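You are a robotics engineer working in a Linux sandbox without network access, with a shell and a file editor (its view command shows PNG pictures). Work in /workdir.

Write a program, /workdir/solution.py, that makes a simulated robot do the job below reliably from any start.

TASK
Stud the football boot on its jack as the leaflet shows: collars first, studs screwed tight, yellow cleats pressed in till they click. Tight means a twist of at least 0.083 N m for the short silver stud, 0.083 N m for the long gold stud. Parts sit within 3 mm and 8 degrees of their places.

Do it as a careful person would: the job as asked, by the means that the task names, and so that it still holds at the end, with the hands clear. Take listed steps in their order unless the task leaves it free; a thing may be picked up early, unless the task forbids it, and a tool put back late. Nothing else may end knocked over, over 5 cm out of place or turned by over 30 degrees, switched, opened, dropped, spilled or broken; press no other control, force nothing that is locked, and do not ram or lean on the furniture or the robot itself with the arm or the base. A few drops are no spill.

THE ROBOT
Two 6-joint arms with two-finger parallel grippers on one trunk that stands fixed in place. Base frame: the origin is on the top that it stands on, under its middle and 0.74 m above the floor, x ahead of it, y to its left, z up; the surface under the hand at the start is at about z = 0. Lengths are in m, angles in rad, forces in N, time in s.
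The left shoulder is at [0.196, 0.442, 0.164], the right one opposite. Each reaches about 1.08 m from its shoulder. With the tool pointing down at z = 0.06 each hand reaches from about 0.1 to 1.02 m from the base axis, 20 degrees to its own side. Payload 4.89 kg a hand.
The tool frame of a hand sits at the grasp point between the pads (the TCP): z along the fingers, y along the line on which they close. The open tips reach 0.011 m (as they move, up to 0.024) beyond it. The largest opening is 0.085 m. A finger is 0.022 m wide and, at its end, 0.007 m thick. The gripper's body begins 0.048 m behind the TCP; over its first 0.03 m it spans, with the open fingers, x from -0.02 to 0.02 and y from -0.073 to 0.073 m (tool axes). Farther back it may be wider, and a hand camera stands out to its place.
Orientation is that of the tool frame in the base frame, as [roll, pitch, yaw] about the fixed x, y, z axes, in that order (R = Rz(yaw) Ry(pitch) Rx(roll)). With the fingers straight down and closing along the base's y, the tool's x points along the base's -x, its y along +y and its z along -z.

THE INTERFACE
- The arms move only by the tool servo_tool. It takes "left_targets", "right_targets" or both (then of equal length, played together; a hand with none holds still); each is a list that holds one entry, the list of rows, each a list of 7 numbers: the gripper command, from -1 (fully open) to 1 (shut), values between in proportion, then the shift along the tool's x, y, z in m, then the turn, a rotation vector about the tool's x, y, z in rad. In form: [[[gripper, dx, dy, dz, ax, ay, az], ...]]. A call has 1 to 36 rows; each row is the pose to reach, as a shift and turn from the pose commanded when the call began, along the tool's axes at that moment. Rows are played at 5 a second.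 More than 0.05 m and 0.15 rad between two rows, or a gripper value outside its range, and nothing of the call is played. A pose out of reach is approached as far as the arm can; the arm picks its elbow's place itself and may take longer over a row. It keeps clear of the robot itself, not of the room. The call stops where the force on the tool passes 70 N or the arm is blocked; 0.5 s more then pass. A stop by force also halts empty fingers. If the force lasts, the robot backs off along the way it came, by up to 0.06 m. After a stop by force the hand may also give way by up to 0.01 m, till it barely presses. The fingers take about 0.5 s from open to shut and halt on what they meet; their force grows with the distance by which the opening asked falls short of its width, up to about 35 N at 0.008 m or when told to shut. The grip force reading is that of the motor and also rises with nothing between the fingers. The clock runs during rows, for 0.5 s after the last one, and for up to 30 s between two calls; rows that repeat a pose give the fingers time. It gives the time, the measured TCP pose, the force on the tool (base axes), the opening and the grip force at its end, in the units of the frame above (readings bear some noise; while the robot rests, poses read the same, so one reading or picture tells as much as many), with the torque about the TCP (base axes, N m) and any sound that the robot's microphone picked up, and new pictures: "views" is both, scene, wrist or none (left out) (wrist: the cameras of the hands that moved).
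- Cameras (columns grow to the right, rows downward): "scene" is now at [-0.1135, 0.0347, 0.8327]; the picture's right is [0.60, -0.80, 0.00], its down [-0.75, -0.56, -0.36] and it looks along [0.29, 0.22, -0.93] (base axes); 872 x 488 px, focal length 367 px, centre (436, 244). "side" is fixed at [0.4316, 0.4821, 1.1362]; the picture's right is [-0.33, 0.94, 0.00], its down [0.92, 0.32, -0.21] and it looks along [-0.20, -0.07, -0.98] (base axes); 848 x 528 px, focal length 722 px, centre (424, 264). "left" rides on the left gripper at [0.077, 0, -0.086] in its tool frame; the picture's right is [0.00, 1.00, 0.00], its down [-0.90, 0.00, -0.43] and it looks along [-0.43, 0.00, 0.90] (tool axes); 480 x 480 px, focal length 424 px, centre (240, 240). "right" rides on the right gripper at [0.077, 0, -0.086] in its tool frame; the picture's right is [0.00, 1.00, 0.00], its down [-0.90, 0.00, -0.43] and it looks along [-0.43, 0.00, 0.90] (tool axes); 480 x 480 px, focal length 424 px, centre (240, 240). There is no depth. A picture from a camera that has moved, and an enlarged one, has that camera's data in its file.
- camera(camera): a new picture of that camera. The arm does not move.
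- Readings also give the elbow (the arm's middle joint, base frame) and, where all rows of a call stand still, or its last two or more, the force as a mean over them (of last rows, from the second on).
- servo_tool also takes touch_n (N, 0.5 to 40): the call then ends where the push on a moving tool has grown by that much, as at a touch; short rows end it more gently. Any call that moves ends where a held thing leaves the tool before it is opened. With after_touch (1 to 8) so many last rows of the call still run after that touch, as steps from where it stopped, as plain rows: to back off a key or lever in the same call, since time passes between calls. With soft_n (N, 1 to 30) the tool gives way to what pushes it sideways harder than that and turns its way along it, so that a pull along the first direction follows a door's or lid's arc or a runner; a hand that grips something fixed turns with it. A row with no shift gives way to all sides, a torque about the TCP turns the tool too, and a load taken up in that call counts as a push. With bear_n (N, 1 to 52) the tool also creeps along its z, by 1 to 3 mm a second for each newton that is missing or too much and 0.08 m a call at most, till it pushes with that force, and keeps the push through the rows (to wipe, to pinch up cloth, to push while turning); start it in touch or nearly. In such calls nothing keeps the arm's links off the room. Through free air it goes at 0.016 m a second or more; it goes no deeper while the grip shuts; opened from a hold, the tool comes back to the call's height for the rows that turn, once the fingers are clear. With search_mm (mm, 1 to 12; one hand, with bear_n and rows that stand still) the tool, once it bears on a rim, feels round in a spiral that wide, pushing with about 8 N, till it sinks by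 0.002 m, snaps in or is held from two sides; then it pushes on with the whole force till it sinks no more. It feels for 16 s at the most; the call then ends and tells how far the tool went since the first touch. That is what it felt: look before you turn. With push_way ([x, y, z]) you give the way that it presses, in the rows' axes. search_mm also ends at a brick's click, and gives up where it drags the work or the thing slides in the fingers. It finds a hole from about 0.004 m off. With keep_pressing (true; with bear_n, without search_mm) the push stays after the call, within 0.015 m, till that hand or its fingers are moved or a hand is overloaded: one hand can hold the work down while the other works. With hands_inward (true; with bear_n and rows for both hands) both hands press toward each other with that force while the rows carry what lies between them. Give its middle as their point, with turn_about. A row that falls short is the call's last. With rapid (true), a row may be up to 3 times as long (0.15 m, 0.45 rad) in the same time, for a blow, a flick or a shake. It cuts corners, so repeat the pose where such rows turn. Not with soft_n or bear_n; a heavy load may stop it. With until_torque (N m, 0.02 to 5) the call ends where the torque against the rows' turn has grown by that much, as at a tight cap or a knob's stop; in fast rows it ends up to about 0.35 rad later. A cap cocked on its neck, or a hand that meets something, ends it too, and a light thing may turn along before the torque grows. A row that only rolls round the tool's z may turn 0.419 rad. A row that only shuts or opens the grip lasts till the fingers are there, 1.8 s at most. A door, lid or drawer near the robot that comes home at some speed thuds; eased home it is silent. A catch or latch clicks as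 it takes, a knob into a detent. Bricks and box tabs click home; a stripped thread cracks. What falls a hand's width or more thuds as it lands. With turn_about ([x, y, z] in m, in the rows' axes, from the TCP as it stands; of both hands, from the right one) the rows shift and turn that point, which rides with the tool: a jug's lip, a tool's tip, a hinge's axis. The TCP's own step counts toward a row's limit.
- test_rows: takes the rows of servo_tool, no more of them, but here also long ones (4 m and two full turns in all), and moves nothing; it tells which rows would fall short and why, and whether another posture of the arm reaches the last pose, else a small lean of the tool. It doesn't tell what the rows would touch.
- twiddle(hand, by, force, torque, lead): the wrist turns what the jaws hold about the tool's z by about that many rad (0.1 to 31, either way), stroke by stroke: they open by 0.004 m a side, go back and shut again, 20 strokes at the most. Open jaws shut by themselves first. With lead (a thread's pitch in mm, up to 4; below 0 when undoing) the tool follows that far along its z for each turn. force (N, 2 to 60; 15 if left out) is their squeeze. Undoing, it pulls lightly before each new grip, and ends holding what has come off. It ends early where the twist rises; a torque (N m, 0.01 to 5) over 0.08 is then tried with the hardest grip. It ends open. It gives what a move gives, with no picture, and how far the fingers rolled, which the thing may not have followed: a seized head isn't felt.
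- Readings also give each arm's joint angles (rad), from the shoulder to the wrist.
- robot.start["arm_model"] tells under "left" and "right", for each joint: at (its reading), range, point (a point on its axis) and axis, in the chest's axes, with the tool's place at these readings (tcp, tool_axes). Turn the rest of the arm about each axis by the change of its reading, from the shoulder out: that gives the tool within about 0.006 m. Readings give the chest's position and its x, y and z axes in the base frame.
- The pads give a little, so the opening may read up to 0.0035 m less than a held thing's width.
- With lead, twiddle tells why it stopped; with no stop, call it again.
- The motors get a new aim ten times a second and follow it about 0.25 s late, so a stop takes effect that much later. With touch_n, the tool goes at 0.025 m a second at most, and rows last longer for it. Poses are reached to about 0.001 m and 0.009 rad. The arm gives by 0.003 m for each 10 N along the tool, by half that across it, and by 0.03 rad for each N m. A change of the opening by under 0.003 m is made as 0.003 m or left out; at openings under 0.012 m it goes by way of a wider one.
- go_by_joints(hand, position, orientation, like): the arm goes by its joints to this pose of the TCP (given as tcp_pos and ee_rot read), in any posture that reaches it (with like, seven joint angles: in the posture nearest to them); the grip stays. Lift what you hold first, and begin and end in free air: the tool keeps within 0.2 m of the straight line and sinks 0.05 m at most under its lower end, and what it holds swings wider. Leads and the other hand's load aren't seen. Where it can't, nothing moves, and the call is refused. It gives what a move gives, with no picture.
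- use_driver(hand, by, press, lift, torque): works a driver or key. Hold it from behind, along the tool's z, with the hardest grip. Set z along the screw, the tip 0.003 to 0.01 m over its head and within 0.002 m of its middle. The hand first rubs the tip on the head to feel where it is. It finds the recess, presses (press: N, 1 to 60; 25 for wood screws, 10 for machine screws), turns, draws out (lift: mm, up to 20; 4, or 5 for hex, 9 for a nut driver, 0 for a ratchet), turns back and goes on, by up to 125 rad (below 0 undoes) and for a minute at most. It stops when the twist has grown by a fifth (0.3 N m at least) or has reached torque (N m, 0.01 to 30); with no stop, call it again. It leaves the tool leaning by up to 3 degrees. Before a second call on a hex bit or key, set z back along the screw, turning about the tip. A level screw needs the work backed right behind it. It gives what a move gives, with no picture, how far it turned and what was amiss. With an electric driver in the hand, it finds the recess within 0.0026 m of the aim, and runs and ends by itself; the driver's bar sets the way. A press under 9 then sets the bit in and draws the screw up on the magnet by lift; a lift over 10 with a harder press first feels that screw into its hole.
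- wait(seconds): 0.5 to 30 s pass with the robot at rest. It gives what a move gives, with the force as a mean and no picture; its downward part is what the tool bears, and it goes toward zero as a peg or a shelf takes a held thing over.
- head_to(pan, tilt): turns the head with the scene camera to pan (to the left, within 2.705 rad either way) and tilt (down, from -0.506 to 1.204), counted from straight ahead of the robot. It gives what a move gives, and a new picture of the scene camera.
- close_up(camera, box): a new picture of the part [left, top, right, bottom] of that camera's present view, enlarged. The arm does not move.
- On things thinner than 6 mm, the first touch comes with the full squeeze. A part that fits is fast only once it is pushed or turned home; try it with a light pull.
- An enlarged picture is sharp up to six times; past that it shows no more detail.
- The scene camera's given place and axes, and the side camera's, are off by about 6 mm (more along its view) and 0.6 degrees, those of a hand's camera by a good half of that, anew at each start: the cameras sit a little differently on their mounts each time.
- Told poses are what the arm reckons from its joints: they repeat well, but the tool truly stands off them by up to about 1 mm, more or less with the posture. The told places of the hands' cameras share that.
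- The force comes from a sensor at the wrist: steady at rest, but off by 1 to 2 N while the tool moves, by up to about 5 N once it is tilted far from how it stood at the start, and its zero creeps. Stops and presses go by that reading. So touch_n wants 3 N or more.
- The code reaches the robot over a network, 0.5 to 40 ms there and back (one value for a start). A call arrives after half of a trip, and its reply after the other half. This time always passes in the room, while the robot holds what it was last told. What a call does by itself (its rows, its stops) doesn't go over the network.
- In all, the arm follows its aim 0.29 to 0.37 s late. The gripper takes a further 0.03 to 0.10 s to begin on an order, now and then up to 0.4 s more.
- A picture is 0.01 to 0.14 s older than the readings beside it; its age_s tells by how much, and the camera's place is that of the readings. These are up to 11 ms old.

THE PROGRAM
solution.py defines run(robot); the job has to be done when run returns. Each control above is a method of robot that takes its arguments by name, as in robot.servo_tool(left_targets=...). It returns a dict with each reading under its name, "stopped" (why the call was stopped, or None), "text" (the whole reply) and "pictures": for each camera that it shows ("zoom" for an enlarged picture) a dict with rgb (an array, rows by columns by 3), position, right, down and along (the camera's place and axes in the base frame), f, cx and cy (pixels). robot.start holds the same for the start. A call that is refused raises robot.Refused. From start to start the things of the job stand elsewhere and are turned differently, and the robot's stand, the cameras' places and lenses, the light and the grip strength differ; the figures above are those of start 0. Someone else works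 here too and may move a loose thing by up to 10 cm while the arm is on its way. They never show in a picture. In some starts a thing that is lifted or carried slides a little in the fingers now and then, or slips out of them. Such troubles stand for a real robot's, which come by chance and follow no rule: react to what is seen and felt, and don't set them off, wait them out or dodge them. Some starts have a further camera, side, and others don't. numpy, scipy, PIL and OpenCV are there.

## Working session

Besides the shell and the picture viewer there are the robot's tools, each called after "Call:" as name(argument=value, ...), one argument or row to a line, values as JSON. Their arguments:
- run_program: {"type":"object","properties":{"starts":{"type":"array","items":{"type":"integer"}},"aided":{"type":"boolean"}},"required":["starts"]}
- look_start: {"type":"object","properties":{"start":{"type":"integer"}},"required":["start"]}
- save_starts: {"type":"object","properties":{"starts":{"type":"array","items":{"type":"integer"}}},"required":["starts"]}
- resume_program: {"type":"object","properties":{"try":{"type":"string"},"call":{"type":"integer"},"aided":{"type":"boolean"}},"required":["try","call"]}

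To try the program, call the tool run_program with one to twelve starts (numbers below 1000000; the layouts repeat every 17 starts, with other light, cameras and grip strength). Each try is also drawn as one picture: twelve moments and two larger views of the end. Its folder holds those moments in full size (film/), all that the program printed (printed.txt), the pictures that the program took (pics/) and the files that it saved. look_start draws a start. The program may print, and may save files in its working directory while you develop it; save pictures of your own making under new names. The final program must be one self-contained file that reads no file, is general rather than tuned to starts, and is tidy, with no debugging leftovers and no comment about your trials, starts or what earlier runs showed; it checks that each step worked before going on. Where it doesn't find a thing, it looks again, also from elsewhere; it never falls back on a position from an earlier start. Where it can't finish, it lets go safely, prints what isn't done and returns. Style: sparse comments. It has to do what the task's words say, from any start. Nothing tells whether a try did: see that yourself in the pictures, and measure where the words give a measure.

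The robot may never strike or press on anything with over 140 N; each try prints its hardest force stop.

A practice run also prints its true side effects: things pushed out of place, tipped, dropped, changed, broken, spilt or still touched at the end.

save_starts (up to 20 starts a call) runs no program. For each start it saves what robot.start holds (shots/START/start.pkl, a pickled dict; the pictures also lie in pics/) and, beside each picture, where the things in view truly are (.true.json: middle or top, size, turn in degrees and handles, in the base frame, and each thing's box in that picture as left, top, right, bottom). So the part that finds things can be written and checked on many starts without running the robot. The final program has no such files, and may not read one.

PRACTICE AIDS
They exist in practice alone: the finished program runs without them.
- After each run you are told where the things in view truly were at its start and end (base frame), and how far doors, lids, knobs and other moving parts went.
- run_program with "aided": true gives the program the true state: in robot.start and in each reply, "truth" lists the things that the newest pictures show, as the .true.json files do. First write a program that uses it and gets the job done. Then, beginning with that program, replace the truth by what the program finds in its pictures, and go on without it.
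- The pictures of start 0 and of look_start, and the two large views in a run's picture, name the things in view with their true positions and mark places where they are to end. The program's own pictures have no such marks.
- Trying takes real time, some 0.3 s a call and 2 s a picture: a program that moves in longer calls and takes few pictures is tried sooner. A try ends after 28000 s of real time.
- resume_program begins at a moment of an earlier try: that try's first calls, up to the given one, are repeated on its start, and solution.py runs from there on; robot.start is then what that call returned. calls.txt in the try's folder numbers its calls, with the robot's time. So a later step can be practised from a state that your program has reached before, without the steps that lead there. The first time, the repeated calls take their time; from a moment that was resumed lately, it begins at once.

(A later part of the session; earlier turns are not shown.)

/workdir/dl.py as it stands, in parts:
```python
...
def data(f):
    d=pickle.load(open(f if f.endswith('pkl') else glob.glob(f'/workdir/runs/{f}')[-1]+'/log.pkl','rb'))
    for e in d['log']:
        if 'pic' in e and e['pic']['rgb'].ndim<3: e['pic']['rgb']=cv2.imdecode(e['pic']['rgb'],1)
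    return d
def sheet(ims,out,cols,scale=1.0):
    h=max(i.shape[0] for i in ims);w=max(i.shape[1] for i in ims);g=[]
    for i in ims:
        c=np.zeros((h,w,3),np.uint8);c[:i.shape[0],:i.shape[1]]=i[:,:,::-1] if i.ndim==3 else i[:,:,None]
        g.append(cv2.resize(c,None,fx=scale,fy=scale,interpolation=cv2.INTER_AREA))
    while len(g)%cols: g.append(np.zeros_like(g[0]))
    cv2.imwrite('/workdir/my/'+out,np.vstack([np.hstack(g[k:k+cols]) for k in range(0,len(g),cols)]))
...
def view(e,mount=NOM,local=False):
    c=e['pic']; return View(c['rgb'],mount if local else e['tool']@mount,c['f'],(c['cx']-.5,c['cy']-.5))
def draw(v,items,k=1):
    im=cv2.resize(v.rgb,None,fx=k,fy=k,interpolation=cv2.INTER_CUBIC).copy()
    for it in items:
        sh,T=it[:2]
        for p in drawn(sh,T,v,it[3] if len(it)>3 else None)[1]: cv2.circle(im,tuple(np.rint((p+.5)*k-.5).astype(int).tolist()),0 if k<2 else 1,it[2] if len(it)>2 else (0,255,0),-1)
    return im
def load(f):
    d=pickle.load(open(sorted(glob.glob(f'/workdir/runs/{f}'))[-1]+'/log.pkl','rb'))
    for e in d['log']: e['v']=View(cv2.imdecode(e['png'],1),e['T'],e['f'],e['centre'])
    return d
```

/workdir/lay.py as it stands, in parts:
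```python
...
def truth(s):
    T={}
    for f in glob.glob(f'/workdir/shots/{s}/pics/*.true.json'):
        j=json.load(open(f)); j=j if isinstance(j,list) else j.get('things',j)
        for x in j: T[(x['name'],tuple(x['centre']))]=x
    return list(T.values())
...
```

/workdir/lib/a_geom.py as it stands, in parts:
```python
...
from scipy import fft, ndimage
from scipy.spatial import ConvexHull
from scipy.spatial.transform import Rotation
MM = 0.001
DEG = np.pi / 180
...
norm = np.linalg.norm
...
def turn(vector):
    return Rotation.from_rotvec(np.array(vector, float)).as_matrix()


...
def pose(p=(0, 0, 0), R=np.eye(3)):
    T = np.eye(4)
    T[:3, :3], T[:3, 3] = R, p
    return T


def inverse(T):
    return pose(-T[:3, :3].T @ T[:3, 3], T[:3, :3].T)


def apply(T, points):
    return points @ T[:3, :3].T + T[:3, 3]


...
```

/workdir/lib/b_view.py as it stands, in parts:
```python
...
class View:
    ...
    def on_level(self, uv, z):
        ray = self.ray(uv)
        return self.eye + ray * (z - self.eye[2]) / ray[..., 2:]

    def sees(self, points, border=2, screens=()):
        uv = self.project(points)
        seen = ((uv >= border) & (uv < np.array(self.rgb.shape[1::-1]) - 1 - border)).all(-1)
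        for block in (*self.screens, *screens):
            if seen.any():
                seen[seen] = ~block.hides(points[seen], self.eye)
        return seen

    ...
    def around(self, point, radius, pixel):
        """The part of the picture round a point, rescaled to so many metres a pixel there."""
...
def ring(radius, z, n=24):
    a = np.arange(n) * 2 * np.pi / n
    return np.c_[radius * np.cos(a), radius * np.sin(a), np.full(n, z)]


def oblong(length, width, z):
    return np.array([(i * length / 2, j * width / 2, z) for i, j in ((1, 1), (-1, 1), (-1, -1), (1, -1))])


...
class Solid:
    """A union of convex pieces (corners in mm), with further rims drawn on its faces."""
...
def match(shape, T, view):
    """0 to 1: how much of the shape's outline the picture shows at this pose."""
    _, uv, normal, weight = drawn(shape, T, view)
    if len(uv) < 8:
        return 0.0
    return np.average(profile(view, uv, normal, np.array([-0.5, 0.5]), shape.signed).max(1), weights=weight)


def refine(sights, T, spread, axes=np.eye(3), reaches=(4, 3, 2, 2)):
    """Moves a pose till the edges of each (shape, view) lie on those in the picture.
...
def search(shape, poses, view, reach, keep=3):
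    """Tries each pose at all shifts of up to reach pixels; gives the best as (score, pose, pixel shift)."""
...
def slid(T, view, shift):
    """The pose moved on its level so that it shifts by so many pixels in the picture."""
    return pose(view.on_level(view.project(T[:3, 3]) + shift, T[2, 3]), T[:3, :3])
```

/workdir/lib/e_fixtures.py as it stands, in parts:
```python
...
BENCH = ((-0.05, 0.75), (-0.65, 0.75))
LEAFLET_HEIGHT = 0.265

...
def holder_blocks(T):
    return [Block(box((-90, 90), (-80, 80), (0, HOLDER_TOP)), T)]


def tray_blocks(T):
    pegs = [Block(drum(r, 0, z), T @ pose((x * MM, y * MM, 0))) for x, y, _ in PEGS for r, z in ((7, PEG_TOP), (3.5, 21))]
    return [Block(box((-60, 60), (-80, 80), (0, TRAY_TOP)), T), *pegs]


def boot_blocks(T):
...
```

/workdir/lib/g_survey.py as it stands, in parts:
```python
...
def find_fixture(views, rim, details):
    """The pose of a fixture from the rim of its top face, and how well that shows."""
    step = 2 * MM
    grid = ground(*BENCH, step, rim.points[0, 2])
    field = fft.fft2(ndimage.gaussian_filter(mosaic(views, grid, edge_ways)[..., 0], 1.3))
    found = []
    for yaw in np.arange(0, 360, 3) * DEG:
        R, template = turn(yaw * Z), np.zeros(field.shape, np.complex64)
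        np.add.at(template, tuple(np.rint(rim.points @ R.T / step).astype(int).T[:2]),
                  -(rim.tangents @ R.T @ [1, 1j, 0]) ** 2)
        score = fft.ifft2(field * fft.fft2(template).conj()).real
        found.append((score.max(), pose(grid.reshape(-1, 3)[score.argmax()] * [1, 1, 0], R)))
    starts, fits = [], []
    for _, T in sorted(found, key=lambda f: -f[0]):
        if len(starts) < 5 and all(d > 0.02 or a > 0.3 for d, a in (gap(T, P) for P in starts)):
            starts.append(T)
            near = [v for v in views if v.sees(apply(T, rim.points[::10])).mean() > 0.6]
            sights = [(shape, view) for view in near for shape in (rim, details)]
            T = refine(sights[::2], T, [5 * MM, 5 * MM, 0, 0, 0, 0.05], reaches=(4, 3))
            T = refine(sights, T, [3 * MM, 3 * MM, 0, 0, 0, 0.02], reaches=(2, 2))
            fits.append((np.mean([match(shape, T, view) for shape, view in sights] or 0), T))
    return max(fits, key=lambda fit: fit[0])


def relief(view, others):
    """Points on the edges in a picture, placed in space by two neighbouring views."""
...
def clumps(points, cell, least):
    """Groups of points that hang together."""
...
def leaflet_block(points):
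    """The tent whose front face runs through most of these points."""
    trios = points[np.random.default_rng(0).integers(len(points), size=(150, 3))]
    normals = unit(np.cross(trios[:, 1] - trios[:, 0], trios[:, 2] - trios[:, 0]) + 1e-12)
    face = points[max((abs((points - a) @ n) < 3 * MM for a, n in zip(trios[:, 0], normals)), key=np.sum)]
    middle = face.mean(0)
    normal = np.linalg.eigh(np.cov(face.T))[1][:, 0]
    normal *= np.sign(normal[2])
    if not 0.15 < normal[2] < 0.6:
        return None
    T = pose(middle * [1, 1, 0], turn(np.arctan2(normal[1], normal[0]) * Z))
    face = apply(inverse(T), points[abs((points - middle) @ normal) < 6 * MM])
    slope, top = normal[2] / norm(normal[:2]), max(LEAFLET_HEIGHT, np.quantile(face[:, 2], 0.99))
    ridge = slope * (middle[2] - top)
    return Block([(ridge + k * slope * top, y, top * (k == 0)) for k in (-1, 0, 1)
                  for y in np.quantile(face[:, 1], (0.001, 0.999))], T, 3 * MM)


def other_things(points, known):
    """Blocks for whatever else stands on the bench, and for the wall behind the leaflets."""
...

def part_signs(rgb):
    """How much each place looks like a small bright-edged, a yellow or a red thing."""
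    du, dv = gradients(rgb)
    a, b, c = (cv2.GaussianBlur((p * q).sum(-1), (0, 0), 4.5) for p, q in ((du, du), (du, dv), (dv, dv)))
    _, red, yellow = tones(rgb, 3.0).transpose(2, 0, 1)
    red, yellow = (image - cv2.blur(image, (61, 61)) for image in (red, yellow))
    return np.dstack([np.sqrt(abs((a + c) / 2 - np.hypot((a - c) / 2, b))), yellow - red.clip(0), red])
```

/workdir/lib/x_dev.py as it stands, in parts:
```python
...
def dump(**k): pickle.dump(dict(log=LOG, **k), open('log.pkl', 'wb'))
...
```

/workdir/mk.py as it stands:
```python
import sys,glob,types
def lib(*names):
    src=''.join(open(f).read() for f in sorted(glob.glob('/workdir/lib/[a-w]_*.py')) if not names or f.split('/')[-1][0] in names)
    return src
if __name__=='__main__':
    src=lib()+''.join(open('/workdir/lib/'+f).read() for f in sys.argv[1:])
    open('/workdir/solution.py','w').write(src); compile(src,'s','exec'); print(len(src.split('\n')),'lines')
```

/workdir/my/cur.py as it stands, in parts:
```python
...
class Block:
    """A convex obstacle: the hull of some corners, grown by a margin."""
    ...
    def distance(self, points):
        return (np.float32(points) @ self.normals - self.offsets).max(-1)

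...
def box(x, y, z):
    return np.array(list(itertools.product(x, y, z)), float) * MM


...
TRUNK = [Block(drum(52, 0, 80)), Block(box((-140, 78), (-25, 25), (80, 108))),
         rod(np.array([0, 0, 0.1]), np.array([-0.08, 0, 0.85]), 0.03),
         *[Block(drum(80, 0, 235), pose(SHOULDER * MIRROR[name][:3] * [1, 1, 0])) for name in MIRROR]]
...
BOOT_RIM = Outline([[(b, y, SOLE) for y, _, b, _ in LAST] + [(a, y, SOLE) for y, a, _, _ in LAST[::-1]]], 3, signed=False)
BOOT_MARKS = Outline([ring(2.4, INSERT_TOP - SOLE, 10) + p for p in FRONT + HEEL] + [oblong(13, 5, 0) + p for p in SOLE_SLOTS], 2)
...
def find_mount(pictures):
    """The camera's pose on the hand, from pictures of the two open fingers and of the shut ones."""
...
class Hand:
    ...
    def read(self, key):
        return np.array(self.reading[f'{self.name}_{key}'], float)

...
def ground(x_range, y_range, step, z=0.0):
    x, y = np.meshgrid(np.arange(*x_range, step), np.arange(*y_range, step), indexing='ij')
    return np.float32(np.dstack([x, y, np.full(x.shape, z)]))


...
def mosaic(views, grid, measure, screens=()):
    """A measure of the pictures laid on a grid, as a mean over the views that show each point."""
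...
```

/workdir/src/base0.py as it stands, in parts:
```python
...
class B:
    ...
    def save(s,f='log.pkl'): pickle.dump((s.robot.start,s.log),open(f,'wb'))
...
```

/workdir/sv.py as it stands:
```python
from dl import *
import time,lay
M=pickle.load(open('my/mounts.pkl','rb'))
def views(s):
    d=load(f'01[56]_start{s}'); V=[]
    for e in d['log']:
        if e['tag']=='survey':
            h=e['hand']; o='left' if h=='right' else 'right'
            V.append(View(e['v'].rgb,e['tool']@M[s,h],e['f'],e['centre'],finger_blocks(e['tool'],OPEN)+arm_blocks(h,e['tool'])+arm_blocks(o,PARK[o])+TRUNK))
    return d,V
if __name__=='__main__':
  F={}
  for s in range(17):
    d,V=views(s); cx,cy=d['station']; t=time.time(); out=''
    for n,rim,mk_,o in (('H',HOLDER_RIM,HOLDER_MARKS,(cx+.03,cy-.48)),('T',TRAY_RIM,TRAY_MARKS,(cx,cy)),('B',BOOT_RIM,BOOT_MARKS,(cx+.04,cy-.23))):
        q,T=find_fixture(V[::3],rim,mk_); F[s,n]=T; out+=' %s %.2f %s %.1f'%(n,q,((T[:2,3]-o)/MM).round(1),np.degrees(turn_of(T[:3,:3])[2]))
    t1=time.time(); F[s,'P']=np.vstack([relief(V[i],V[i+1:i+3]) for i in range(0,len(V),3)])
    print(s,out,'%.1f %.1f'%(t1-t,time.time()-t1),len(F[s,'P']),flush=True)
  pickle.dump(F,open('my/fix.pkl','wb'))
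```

```bash
cd /workdir && python3 - <<'EOF'
from sv import *
F=pickle.load(open('my/fix.pkl','rb')); ims=[]; acc=0
g0=ground((-.06,.06),(-.15,.13),.0005,.118)
for s in range(17):
    d,V=views(s); T=F[s,'H']@pose((.01,.25,0))
    near=[v for v in V if v.sees(apply(T,BOOT_RIM.points)).mean()>.95]
    T=refine([(BOOT_MARKS,v) for v in near],T,[.003,.003,0,0,0,.02],reaches=(2,2,1.5))
    m=mosaic(near,np.float32(apply(T,g0)),lambda a:a.astype(np.float32)); acc=acc+m/17
    print(s,len(near),'%.2f'%np.mean([match(BOOT_MARKS,T,v) for v in near]),((T[:2,3]-d['station'])/MM-[40,-230]).round(1),end='; ')
    if s in(0,5,6): ims.append(np.uint8(m))
im=np.uint8(acc).copy(); o=im.copy()
for p in BOOT_RIM.points: cv2.circle(o,(int(round((p[1]+.15)/.0005)),int(round((p[0]+.06)/.0005))),1,(0,255,0),-1)
sheet(ims+[o],'a.png',2,1.3); np.save('my/sole.npy',acc)
EOF
```

```text
0 5 0.87 [-0.4 -0.4]; 1 3 0.88 [-0.1  0.1]; 2 3 0.91 [-0.1  0.5]; 3 5 0.88 [ 0.2 -0.1]; 4 5 0.90 [ 0.2 -0.3]; 5 2 0.88 [-0.1 -0.7]; 6 5 0.88 [0.2 1.8]; 7 5 0.88 [-1.4  0.3]; 8 5 0.89 [0.1 0.1]; 9 5 0.89 [ 0.2 -0.7]; 10 3 0.88 [-0.9 -0.8]; 11 3 0.91 [-0.7  0.2]; 12 4 0.85 [-0.   0.1]; 13 4 0.89 [ 0.  -0.1]; 14 4 0.85 [0.2 0.2]; 15 4 0.85 [ 0.2 -1.1]; 16 3 0.90 [-0.1  0.6]; 
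```

View /workdir/my/a.png

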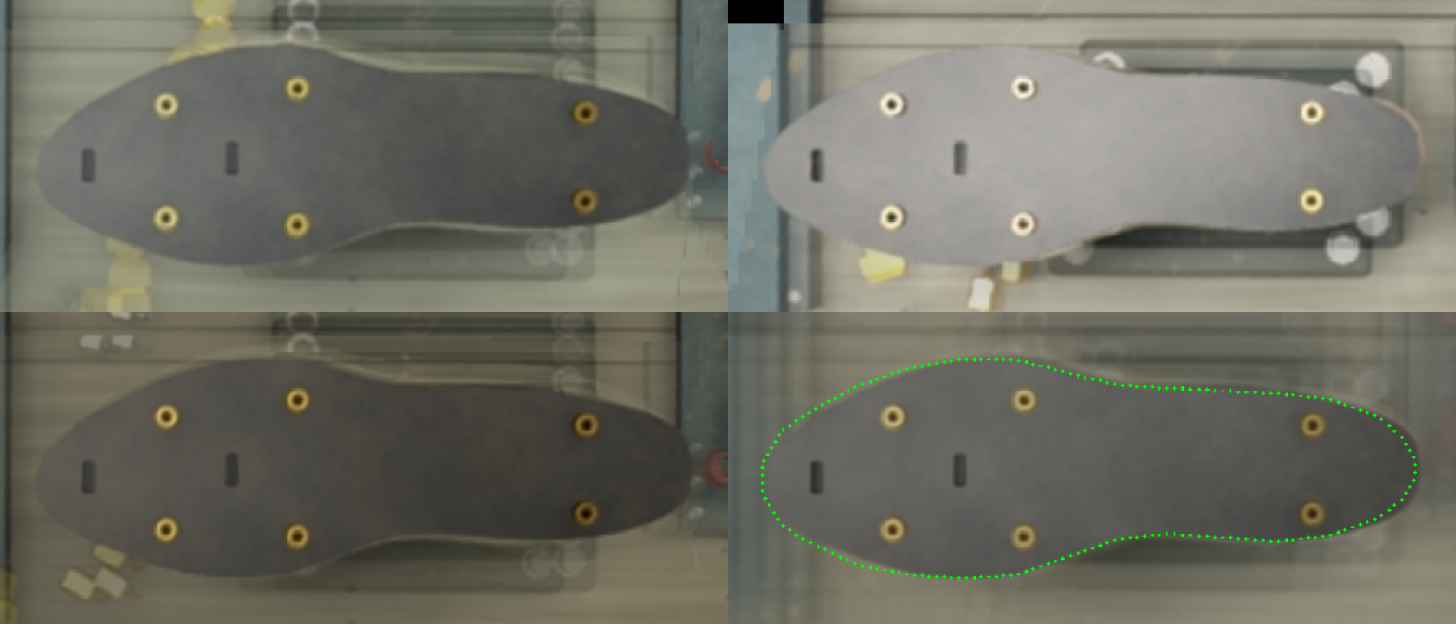

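```bash
cd /workdir && python3 - <<'EOF'
import numpy as np
from scipy import ndimage
a=np.load('my/sole.npy'); g=ndimage.gaussian_filter(a[...,1]-0.8*a[...,2]+0.15*a.mean(2),1)
xs=-60+.5*np.arange(a.shape[0]); ys=-150+.5*np.arange(a.shape[1])
for y in (-133,-130,-120,-110,-100,-80,-60,-40,-20,0,20,40,60,80,90,100,108,112):
    p=np.gradient(g[:,int((y+150)*2)]); lo=np.interp(y,[-137,-130,-120,-100,-80,-60,-40,-20,0,20,60,80,100,110,114],[-2,-14,-21,-32,-39,-42,-42,-37,-32,-31,-29,-27,-20,-11,-3]); hi=np.interp(y,[-137,-130,-120,-100,-80,-60,-40,-20,0,20,60,80,100,110,114],[10,21,28,37,41,42,41,34,27,25,28,26,19,11,3])
    m=abs(xs-lo)<6; n=abs(xs-hi)<6; print((y,float(xs[m][p[m].argmin()]),float(xs[n][p[n].argmax()])),end=' ')
p=np.gradient(g[128]); print(ys[:60][p[:60].argmin()]); p=np.gradient(g[120]); print(ys[510:][p[510:].argmax()])
EOF
```

```text
(-133, -6.0, 16.5) (-130, -9.0, 19.0) (-120, -18.0, 25.5) (-110, -24.0, 30.5) (-100, -29.5, 34.5) (-80, -37.5, 40.0) (-60, -42.0, 42.0) (-40, -43.5, 40.5) (-20, -38.5, 35.5) (0, -33.5, 25.5) (20, -30.5, 25.0) (40, -32.5, 26.5) (60, -30.5, 27.5) (80, -27.0, 26.0) (90, -24.0, 24.0) (100, -20.5, 21.0) (108, -16.5, 16.5) (112, -12.5, 12.5) -148.5
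115.5
```

```bash
cd /workdir && python3 - <<'EOF'
s=open('lib/e_fixtures.py').read()
a=s.index('LAST = '); b=s.index('BENCH =')
s=s[:a]+'''LAST = np.array([(-136, 0, 9, 100), (-130, -9, 18, 88), (-120, -18, 25, 80), (-100, -29.5, 34.5, 70),
                 (-80, -37.5, 39.5, 64), (-60, -42, 42, 56), (-40, -42.5, 40.5, 49), (-20, -38, 34.5, 43),
                 (0, -33, 25.5, 37), (20, -30.5, 25, 37), (60, -30, 27.5, 38), (80, -27, 26, 38),
                 (100, -20.5, 20.5, 40), (110, -13, 13, 42), (115.5, -3, 3, 44)])
'''+s[b:]
open('lib/e_fixtures.py','w').write(s)
s=open('lib/g_survey.py').read()
s=s.replace('''            T = refine(sights, T, [3 * MM, 3 * MM, 0, 0, 0, 0.02], reaches=(2, 2))
''','''            T = refine(sights, T, [3 * MM, 3 * MM, 0, 0, 0, 0.02], reaches=(3, 2))
            T = refine(sights[1::2], T, [MM, MM, 0, 0, 0, 0.005], reaches=(2, 2))
''')
open('lib/g_survey.py','w').write(s)
EOF
cat > sv2.py <<'EOF'
from sv import *
F=pickle.load(open('my/fix.pkl','rb')); ims=[]
for s in range(17):
    d,V=views(s); cx,cy=d['station']; q,B=find_fixture(V[::3],BOOT_RIM,BOOT_MARKS); F[s,'B']=B; t=time.time()
    known=[*TRUNK,*holder_blocks(F[s,'H']),*tray_blocks(F[s,'T']),*boot_blocks(B)]
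    O=other_things(F[s,'P'],known); F[s,'O']=O; t=time.time()-t
    L=[x for x in d['truth'] if x['name']=='leaflet']; err=''
    if L:
        T=pose([*L[0]['centre'][:2],0],turn((L[0]['yaw']+90)*DEG*Z)); P=apply(T,np.array([(-96.5,-210,0),(-96.5,210,0),(-96.5,0,0),(-48,0,132),(0,0,265),(96,-210,0)])*MM)
        err=(np.min([o.distance(P) for o in O],0)/MM).round(0)
    print(s,'%.2f'%q,((B[:2,3]-(cx+.04,cy-.23))/MM).round(1),len(O),'%.1f'%t,err,'wall',[round((o.low[0]-cx-.03)/MM) for o in O if o.high[2]>1])
    if s in (0,3,5,10,11,16):
        g=ground(*BENCH,.003); im=np.uint8(mosaic(V[::3],g,lambda a:a.astype(np.float32)))
        for z,c in ((.005,(255,0,0)),(.1,(0,255,0)),(.2,(0,0,255))):
            m=np.min([o.distance(g+[0,0,z]) for o in O],0)<0; im[m&~ndimage.binary_erosion(m)]=c
        ims.append(im)
sheet(ims,'a.png',3,1.1); pickle.dump(F,open('my/fix.pkl','wb'))
EOF
python3 sv2.py
```

```text
0 0.84 [-0.3 -0.4] 12 0.9 [-3. -3. -3. 16. 41. -3.] wall [458]
1 0.86 [-0.1  0.2] 11 0.8 [-3. -3. -3. 18. 43. -3.] wall [453]
2 0.87 [-0.1  0.4] 11 0.9 [-3. -3. -3. 20. 45. -3.] wall [462]
3 0.87 [ 0.2 -0.3] 10 0.6 [-3. -3. -3. 17. 42. -3.] wall [462]
4 0.86 [ 0.4 -0.1] 9 0.7 [-3. -3. -3. 18. 44. -3.] wall [443]
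5 0.84 [-0.1 -0.9] 18 1.0 [44. -3. -3. 14. 39. 43.] wall [460]
6 0.84 [-0.2  1.8] 10 0.7 [-3. -3. -3. 20. 45. -3.] wall [459]
7 0.82 [-1.4  0.2] 10 0.7 [-3. -3. -3. 17. 43. -3.] wall [442]
8 0.86 [0.3 0.5] 13 0.7 [-3. -3. -3. 18. 44. -3.] wall [454]
9 0.86 [ 0.3 -0.5] 13 0.8 [-3. -3. -3. 19. 44. -3.] wall [456]
10 0.83 [-0.4 -0.3] 14 0.7 [-3. -3. -3. 19. 45. -3.] wall [460]
11 0.86 [-0.5  0.6] 18 0.7 [-3. -3. -3. 16. 40. -3.] wall [455]
12 0.86 [0.1 0.2] 9 0.8 [-3. -3. -3. 18. 44. -3.] wall [458]
13 0.85 [ 0.  -0.2] 11 0.6 [-3. -3. -3. 17. 41. -3.] wall [452]
14 0.86 [0.1 0.2] 9 0.9 [-3. -3. -3. 16. 42. -3.] wall [460]
15 0.79 [ 0.6 -0.6] 11 0.7 [-3. -3. -3. 19. 45. -3.] wall [422]
16 0.86 [-0.3  0.8] 11 0.7  wall [460]
```

View /workdir/my/a.png

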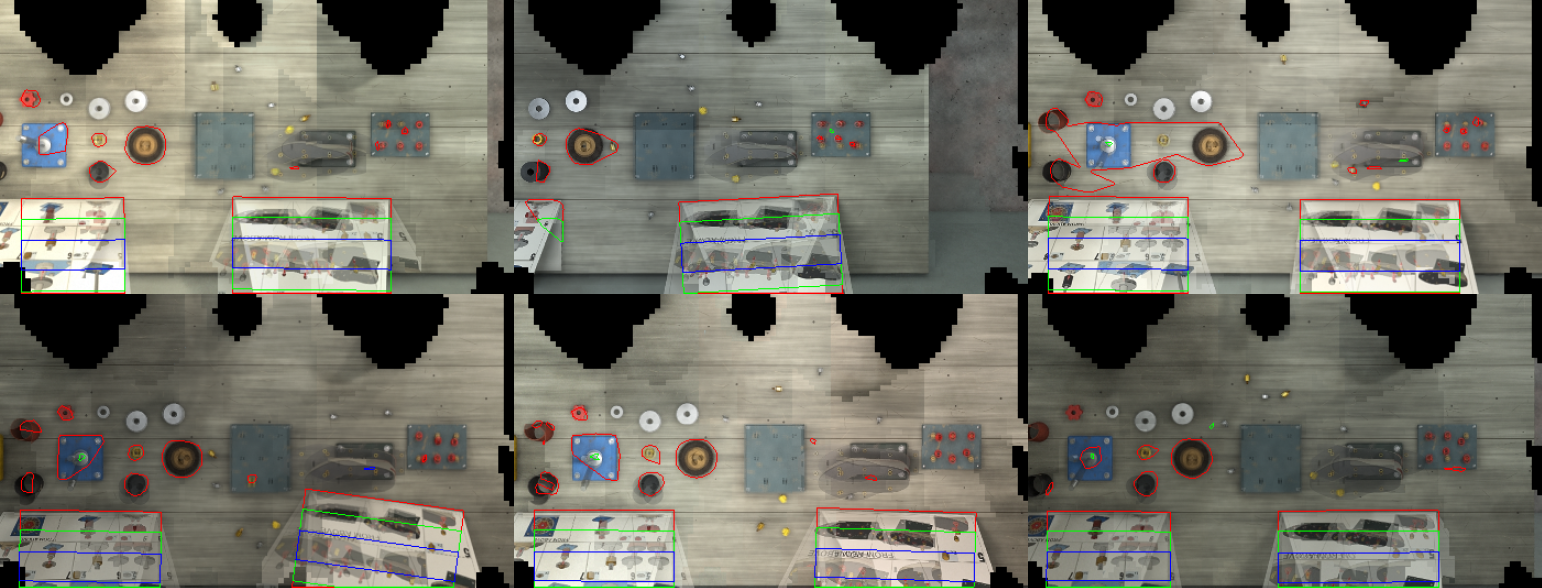

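```bash
cd /workdir && python3 - <<'EOF'
s=open('lib/g_survey.py').read()
a=s.index('    return Block([(ridge'); b=s.index('def part_signs')
s=s[:a]+'''    section = [(slope * middle[2], 0), (ridge, top), (min(slope * middle[2] - LEAFLET_DEPTH, ridge), 0)]
    return Block([(x, y, z) for x, z in section for y in np.quantile(face[:, 1], (0.001, 0.999))], T, 3 * MM)


def other_things(clouds, known):
    """Blocks for whatever else stands on the bench, and for the wall behind the leaflets."""
    def outside(points, blocks):
        return points[np.min([b.distance(points) for b in blocks], 0) > 0.012]

    clouds = [outside(cloud[cloud[:, 2] > 0.012], known) for cloud in clouds]
    tall = [c for c in clumps(np.vstack([cloud[cloud[:, 2] > 0.05] for cloud in clouds]), 0.025, 200)
            if np.ptp(c[:, :2], axis=0).max() > 0.1]
    tents = [tent for tent in map(leaflet_block, tall) if tent]
    wall = max([tent.high[0] for tent in tents] or [BENCH[0][1]]) / MM
    tents.append(Block(box((wall, wall + 300), (-1500, 1500), (0, 1500))))
    clouds = [outside(cloud, tents) for cloud in clouds]
    agreed = [cloud[cKDTree(np.vstack(clouds[:i] + clouds[i + 1:])).query(cloud)[0] < 4 * MM]
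              for i, cloud in enumerate(clouds)]
    things = [c for c in clumps(np.vstack(agreed), 0.012, 25) if np.quantile(c[:, 2], 0.7) > 0.019]
    return tents + [Block(np.vstack([c, c * [1, 1, 0]]), margin=3 * MM) for c in things]


'''+s[b:]
open('lib/g_survey.py','w').write(s)
s=open('lib/e_fixtures.py').read().replace('LEAFLET_HEIGHT = 0.265','LEAFLET_HEIGHT, LEAFLET_DEPTH = 0.265, 0.193');open('lib/e_fixtures.py','w').write(s)
s=open('lib/a_geom.py').read().replace('import ConvexHull','import ConvexHull, cKDTree');open('lib/a_geom.py','w').write(s)
EOF
cat > sv2.py <<'EOF'
from sv import *
F=pickle.load(open('my/fix.pkl','rb')); ims=[]
for s in range(17):
    d,V=views(s); cx,cy=d['station']; B=F[s,'B']
    if (s,'C') not in F: F[s,'C']=[relief(V[i],V[i+1:i+3]) for i in range(0,len(V),3)]
    known=[*TRUNK,*holder_blocks(F[s,'H']),*tray_blocks(F[s,'T']),*boot_blocks(B)]
    O=other_things(F[s,'C'],known); F[s,'O']=O
    print(s,'wall',[round((o.low[0]-cx-.03)/MM) for o in O if o.high[2]>1],'near',[(*(((o.low+o.high)[:2]/2-F[s,'H'][:2,3])/MM).round().astype(int).tolist(),*((o.high-o.low)/MM).round().astype(int).tolist()) for o in O if o.high[2]<1 and o.high[1]>F[s,'H'][1,3]-.27])
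    if s in (0,3,5,10,11,16):
        g=ground(*BENCH,.003); im=np.uint8(mosaic(V[::3],g,lambda a:a.astype(np.float32)))
        for z,c in ((.005,(255,0,0)),(.1,(0,255,0)),(.2,(0,0,255))):
            m=np.min([o.distance(g+[0,0,z]) for o in O],0)<0; im[m&~ndimage.binary_erosion(m)]=c
        ims.append(im)
sheet(ims,'a.png',3,1.1); pickle.dump(F,open('my/fix.pkl','wb'))
EOF
python3 sv2.py
```

```text
0 wall [341] near [(241, -412, 202, 286, 271), (239, 240, 204, 437, 272), (-57, 448, 26, 14, 30), (3, -213, 105, 113, 49), (-38, 493, 20, 20, 29)]
1 wall [341] near [(235, 224, 201, 439, 271), (-1, -214, 111, 112, 49)]
2 wall [348] near [(245, 232, 208, 442, 271), (3, -223, 104, 100, 48)]
3 wall [350] near [(239, 260, 222, 446, 272), (1, -221, 77, 94, 42)]
4 wall [342] near [(219, 256, 208, 441, 273), (-42, 526, 19, 30, 31), (4, -215, 103, 77, 43), (-23, 437, 16, 22, 32)]
5 wall [343] near [(244, 250, 199, 438, 275), (2, -214, 99, 113, 48), (-35, 477, 16, 19, 30)]
6 wall [348] near [(245, 259, 207, 441, 271), (3, -207, 100, 94, 42)]
7 wall [323] near [(215, 337, 219, 443, 271), (-43, 473, 19, 29, 33), (-1, -219, 79, 86, 40), (-37, 526, 20, 23, 32)]
8 wall [342] near [(188, 329, 241, 455, 272), (4, -216, 88, 79, 46)]
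9 wall [344] near [(224, 232, 229, 450, 272), (3, -207, 106, 88, 46)]
10 wall [343] near [(210, 325, 257, 462, 271), (241, -466, 206, 391, 271), (0, -212, 79, 100, 44), (58, -25, 27, 28, 41)]
11 wall [345] near [(239, 329, 213, 443, 271), (3, -215, 106, 114, 47)]
12 wall [339] near [(232, 242, 203, 437, 271), (8, -211, 96, 80, 47)]
13 wall [346] near [(240, 239, 205, 439, 271), (2, -207, 73, 70, 49), (-21, 478, 15, 18, 30)]
14 wall [343] near [(243, 240, 201, 437, 272), (6, -214, 94, 112, 49)]
15 wall [343] near [(199, 364, 214, 444, 271), (-1, -214, 77, 111, 45)]
16 wall [343] near [(240, 240, 201, 440, 271), (4, -213, 103, 107, 44)]
```

```bash
cd /workdir && python3 - <<'EOF'
s=open('lib/g_survey.py').read()
s=s.replace('''    things = [c for c in clumps(np.vstack(agreed), 0.012, 25) if np.quantile(c[:, 2], 0.7) > 0.019]
    return tents + [Block(np.vstack([c, c * [1, 1, 0]]), margin=3 * MM) for c in things]''','''    things = [c for c in clumps(np.vstack(agreed), 0.012, 25)
              if np.quantile(c[:, 2], 0.7) > 0.019 and (np.ptp(c[:, :2], axis=0).max() > 0.035 or c[:, 2].max() > 0.045)]
    return tents + [Block(np.vstack([c, c * [1, 1, 0]]), margin=5 * MM) for c in things]''')
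s=s.replace("(0.001, 0.999)","(0.002, 0.998)")
open('lib/g_survey.py','w').write(s)
EOF
cat > sv3.py <<'EOF'
from sv import *
F=pickle.load(open('my/fix.pkl','rb')); ims=[]
def terrain(g,s):
    g=g.copy()
    for T,(a,b),z in ((F[s,'H'],(90,80),16),(F[s,'T'],(60,80),11),(F[s,'B']@pose((0,.0315,0)),(51,76.5),10)):
        l=apply(inverse(T),g); g[(abs(l[...,0])<a*MM)&(abs(l[...,1])<b*MM),2]=z*MM
    return g+np.float32([0,0,.007])
for s in range(17):
    d,V=views(s); t=time.time()
    known=[*TRUNK,*holder_blocks(F[s,'H']),*tray_blocks(F[s,'T']),*boot_blocks(F[s,'B'])]
    O=F[s,'O']=other_things(F[s,'C'],known)
    g=terrain(ground(*BENCH,.00125),s)
    S=mosaic([v for i,v in enumerate(V) if i%3!=1 or i%12>5],g,part_signs,O+boot_blocks(F[s,'B'])[:4]); t=time.time()-t
    tr={tuple(x['centre']):x['name'] for x in d['truth']+lay.truth(s) if 'stud' in x['name'] or 'cleat' in x['name']}; P=np.array(list(tr)); N=list(tr.values()); out=''
    for ch,names in ((0,'s'),(1,'ly'),(2,'r')):
        a=S[...,ch]; ij=np.argwhere((a==ndimage.maximum_filter(a,11))&(a>.004)); ij=ij[np.argsort(-a[tuple(ij.T)])][:200]; C=g[tuple(ij.T)]; val=a[tuple(ij.T)]
        D=norm(C[:,None,:2]-P[:,:2],axis=2); other=D.min(1)>.012; rk=np.cumsum(other)
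        out+=' |'+' '.join((f'{rk[D[:,k].argmin()]}:{val[D[:,k].argmin()]*100:.0f}' if D[:,k].min()<.012 else 'MISS') for k,n in enumerate(N) if n[0] in names)+' f%.0f'%(100*val[other].max())
    print(s,'%.1f'%t,out)
    if s in (0,9): ims+=[np.uint8(np.clip(S*[4000,800,500],0,255))]
sheet(ims,'a.png',2,.7); pickle.dump(F,open('my/fix.pkl','wb'))
EOF
python3 sv3.py
```

```text
0 4.2  |11:7 14:6 11:6 11:6 f11 |0:13 0:17 0:38 0:33 f11 |0:70 3:43 2:44 4:41 3:44 0:45 f45
1 4.0  |8:8 7:8 15:6 6:8 f11 |0:18 0:21 0:43 0:38 f9 |3:42 1:43 0:46 0:46 0:48 0:48 f44
2 4.1  |2:10 8:9 8:9 3:10 f13 |0:29 0:28 0:41 0:41 f9 |0:44 0:67 1:43 0:45 0:46 0:48 f44
3 3.8  |21:7 8:9 7:10 13:8 f13 |2:20 2:15 0:33 0:32 f25 |0:38 0:40 0:41 0:36 0:36 0:61 f29
4 4.1  |4:10 8:9 7:9 14:7 f12 |2:15 0:29 0:52 0:35 f23 |0:38 0:40 0:65 0:35 0:43 0:43 f10
5 4.0  |26:6 26:6 19:6 19:6 f12 |3:15 3:16 3:38 3:40 f43 |0:61 0:48 0:46 0:45 0:49 0:53 f42
6 4.1  |5:10 5:10 7:9 5:9 f12 |0:24 0:27 0:41 0:36 f22 |4:42 4:41 4:41 4:41 4:42 2:43 f44
7 4.2  |12:9 12:9 7:10 17:8 f12 |0:25 0:30 0:36 0:32 f23 |0:39 0:62 0:39 0:39 0:40 0:38 f29
8 4.1  |8:9 2:11 1:12 2:11 f13 |0:24 0:29 0:49 0:48 f21 |0:61 1:39 0:66 1:42 1:40 0:46 f45
9 4.3  |8:9 4:10 26:6 4:10 f12 |0:29 0:28 0:54 0:53 f21 |4:41 1:44 0:45 4:43 0:69 0:45 f44
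10 4.2  |11:7 28:5 15:6 11:7 f11 |4:29 4:27 0:45 4:34 f42 |0:46 0:63 0:51 0:69 0:49 0:50 f41
11 4.1  |11:7 12:7 26:6 22:6 f11 |5:30 8:5 2:43 4:40 f44 |0:69 0:47 0:52 0:47 0:49 0:50 f39
12 4.3  |11:6 19:5 10:6 16:6 f12 |0:29 2:15 0:42 0:39 f20 |1:42 1:42 0:45 1:41 0:47 0:45 f44
13 4.0  |6:10 9:8 9:8 7:9 f12 |2:21 5:7 0:50 0:38 f23 |0:66 0:38 0:68 0:40 0:60 0:43 f16
14 4.0  |7:8 16:6 35:4 8:8 f11 |2:13 2:14 0:32 0:32 f20 |1:38 1:41 0:43 1:42 0:44 0:45 f43
15 4.0  |0:11 7:8 17:6 12:6 f11 |0:27 0:28 0:56 0:45 f22 |0:44 0:42 0:65 0:44 0:45 0:44 f26
16 4.2  |6:9 3:11 8:8 6:9 f13 |0:29 0:24 0:44 0:42 f22 |0:44 0:43 0:46 0:46 0:47 0:49 f43
```

View /workdir/my/a.png

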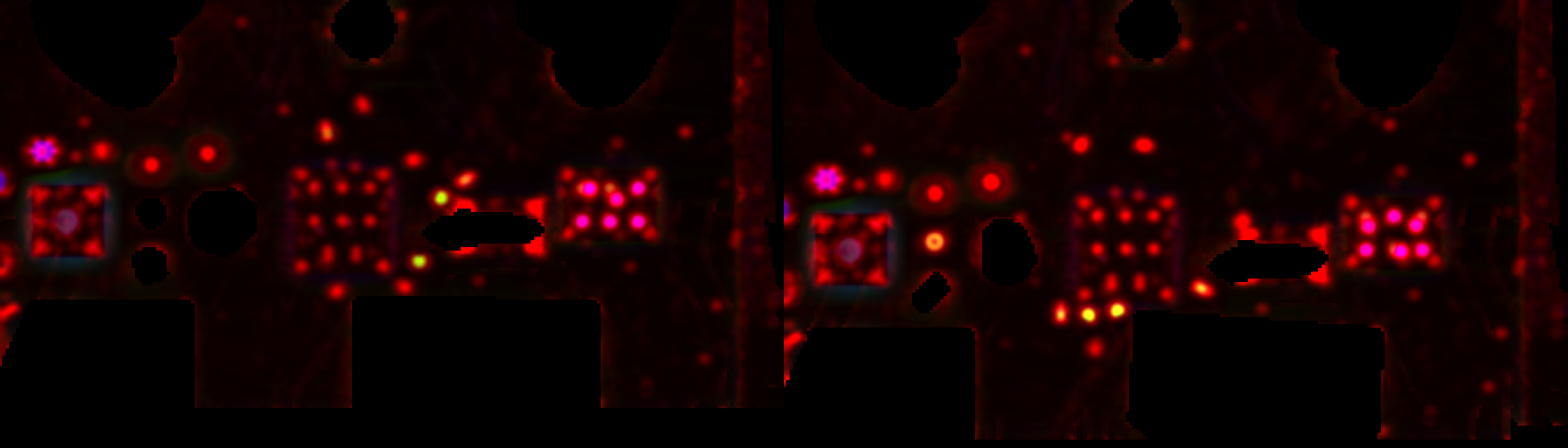

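```bash
cd /workdir && python3 - <<'EOF'
from dl import *
d=data('013_start9'); import collections
print(collections.Counter((e['tag'],e['hand']) for e in d['log']))
E=[e for e in d['log'] if e['tag'] in('short silver stud','long gold stud','yellow cleat','hole')]
print([(e['tag'][:5],e['tool'][:3,3].round(2).tolist()) for e in E][::4])
sheet([e['pic']['rgb'] for e in E],'a.png',6,.5)
EOF
```

```text
Counter({('short silver stud', 'right'): 4, ('long gold stud', 'right'): 4, ('yellow cleat', 'right'): 4, ('finger', 'right'): 3, ('finger', 'left'): 3, ('hole', 'right'): 2, ('plate', 'left'): 2, ('holder', 'right'): 1, ('holder2', 'right'): 1, ('mast', 'right'): 1, ('holder', 'left'): 1})
[('hole', [0.4, -0.04, 0.16]), ('short', [0.2, -0.12, 0.1]), ('long ', [0.51, -0.16, 0.1]), ('yello', [0.51, -0.11, 0.1])]
```

View /workdir/my/a.png

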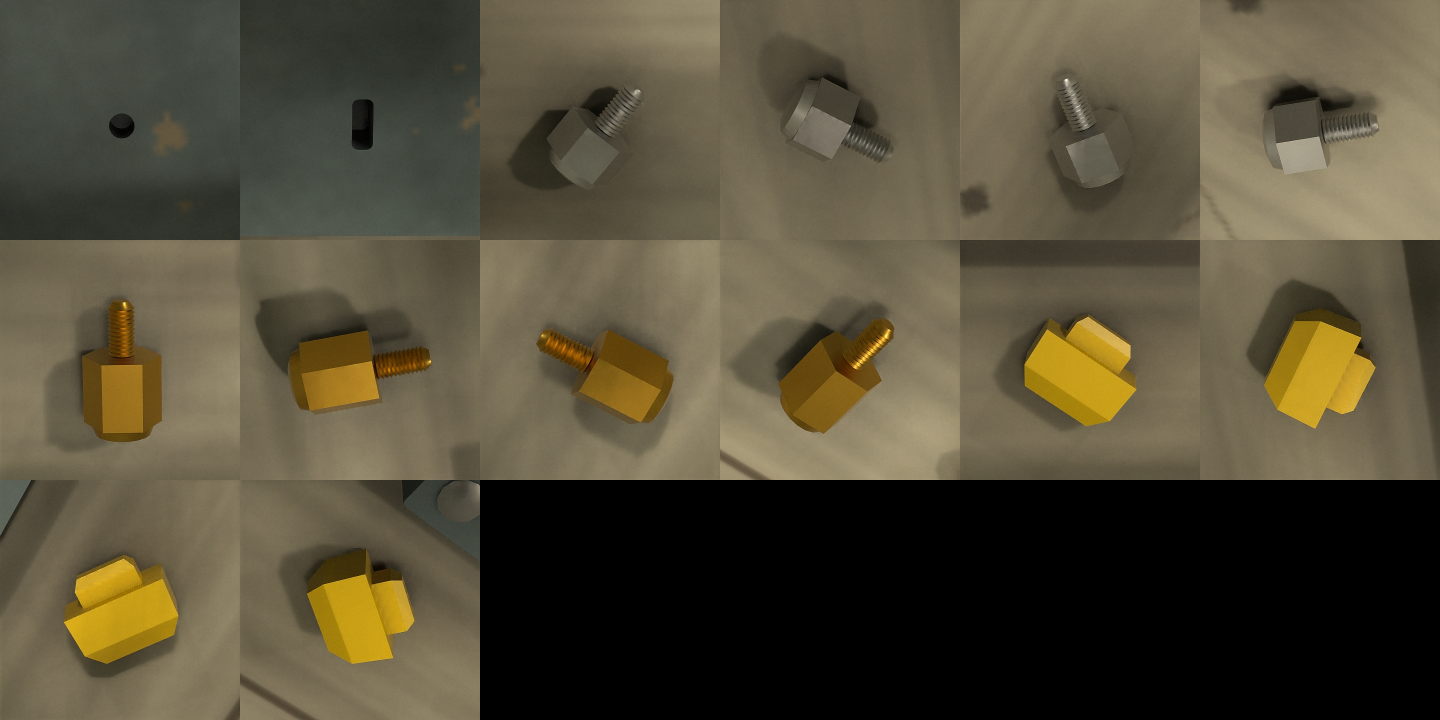

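```bash
cd /workdir && cat > dims.py <<'EOF'
from dl import *
d=data('013_start9'); q,m=find_mount([view(e) for e in d['log'] if e['tag']=='finger' and e['hand']=='right']); print(q)
def stud(p): return Solid([[ring(7.5,0,6),ring(7.5,p['L'],6)],[ring(p['r1'],p['L']),ring(p['r2'],p['L']+p['h2']),ring(p['r3'],p['L']+p['h3'])],[ring(p['rs'],0,16),ring(p['rs'],-p['l1'],16),ring(p['rt'],-p['l2'],16)]],step=.4)
def cleat(p): return Solid([[oblong(20,p['w0'],0),oblong(p['a1'],p['w1'],p['h1']),oblong(p['a2'],p['w2'],p['h2'])],[oblong(p['ta'],p['tw'],0),oblong(p['ta'],p['tw'],-p['t1']),oblong(p['tb'],p['tv'],-p['t2'])]],step=.4)
S=dict(r1=6.2,r2=5.3,h2=2.4,r3=2,h3=3,rs=2.35,l1=9,rt=1.3,l2=10.2)
ims=[]
for tag,mk_,p,h in (('short silver stud',stud,dict(S,L=8),6.5),('long gold stud',stud,dict(S,L=13),6.5),('yellow cleat',cleat,dict(w0=8,a1=19.3,w1=7.6,h1=8,a2=14,w2=3,h2=12,ta=12,tw=4,t1=4,tb=9.5,tv=2,t2=5.8),4)):
    V=[view(e,m) for e in d['log'] if e['tag']==tag]; sh=mk_(p); Ts=[]
    for v in V:
        c=v.on_level((240,240),h*MM); w=v.around(c,.024,.3*MM)
        r=search(sh,[pose(c,turn(a*DEG*Z)@turn(90*DEG*X))@pose(-2*MM*Z) for a in range(0,360,6)],w,25); T=slid(r[0][1],w,r[0][2])
        T=refine([(sh,w)],T,[.005,.005,.001,.02,.02,.2]); Ts.append(refine([(sh,v)],T,[.005,.005,.002,.02,.02,.2],reaches=(6,4,3,2)))
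    def score(p): sh=mk_(p); return np.mean([match(sh,T,v) for T,v in zip(Ts,V)])
    s0=score(p)
    for it in range(4):
        for k in p:
            p=max((dict(p,**{k:round(p[k]+x,2)}) for x in ((0,-.6,-.3,-.1,.1,.3,.6) if it<3 else (0,-.1,-.05,.05,.1))),key=score)
        sh=mk_(p); Ts=[refine([(sh,v)],T,[.005,.005,.005,.02,.02,.2],reaches=(3,2,2)) for T,v in zip(Ts,V)]
    print(tag,'%.2f -> %.2f'%(s0,score(p)),p); print((np.array([T[:3,3] for T in Ts])/MM).round(1).tolist(),[np.degrees(np.arcsin(T[2,2])).round(1).item() for T in Ts])
    ims+=[draw(v,[(sh,T,(0,0,255))])[100:380,100:380] for T,v in zip(Ts,V)]
sheet(ims,'a.png',6,.95)
EOF
time python3 dims.py
```

```text
0.9088864525612737
short silver stud 0.66 -> 0.68 {'r1': 6.25, 'r2': 5.4, 'h2': 2.3, 'r3': 1.8, 'h3': 3.45, 'rs': 2.4, 'l1': 9.2, 'rt': 1.5, 'l2': 10.6, 'L': 8.1}
[[205.5, -117.6, 5.6], [205.1, -117.5, 5.5], [205.5, -117.6, 5.3], [205.5, -117.2, 5.9]] [-0.0, 0.0, 0.1, -0.0]Traceback (most recent call last):
  File "/workdir/dims.py", line 20, in <module>
    ims+=[draw(v,[(sh,T,(0,0,255))])[100:380,100:380] for T,v in zip(Ts,V)]
          ~~~~^^^^^^^^^^^^^^^^^^^^^^
  File "/workdir/dl.py", line 26, in draw
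    for p in drawn(sh,T,v,it[3] if len(it)>3 else None)[1]: cv2.circle(im,tuple(np.rint((p+.5)*k-.5).astype(int).tolist()),0 if k<2 else 1,it[2] if len(it)>2 else (0,255,0),-1)
             ~~~~~^^^^^^^^^^^^^^^^^^^^^^^^^^^^^^^^^^^^^
TypeError: drawn() takes 3 positional arguments but 4 were given

real	0m15.088s
user	0m15.747s
sys	0m0.117s
```

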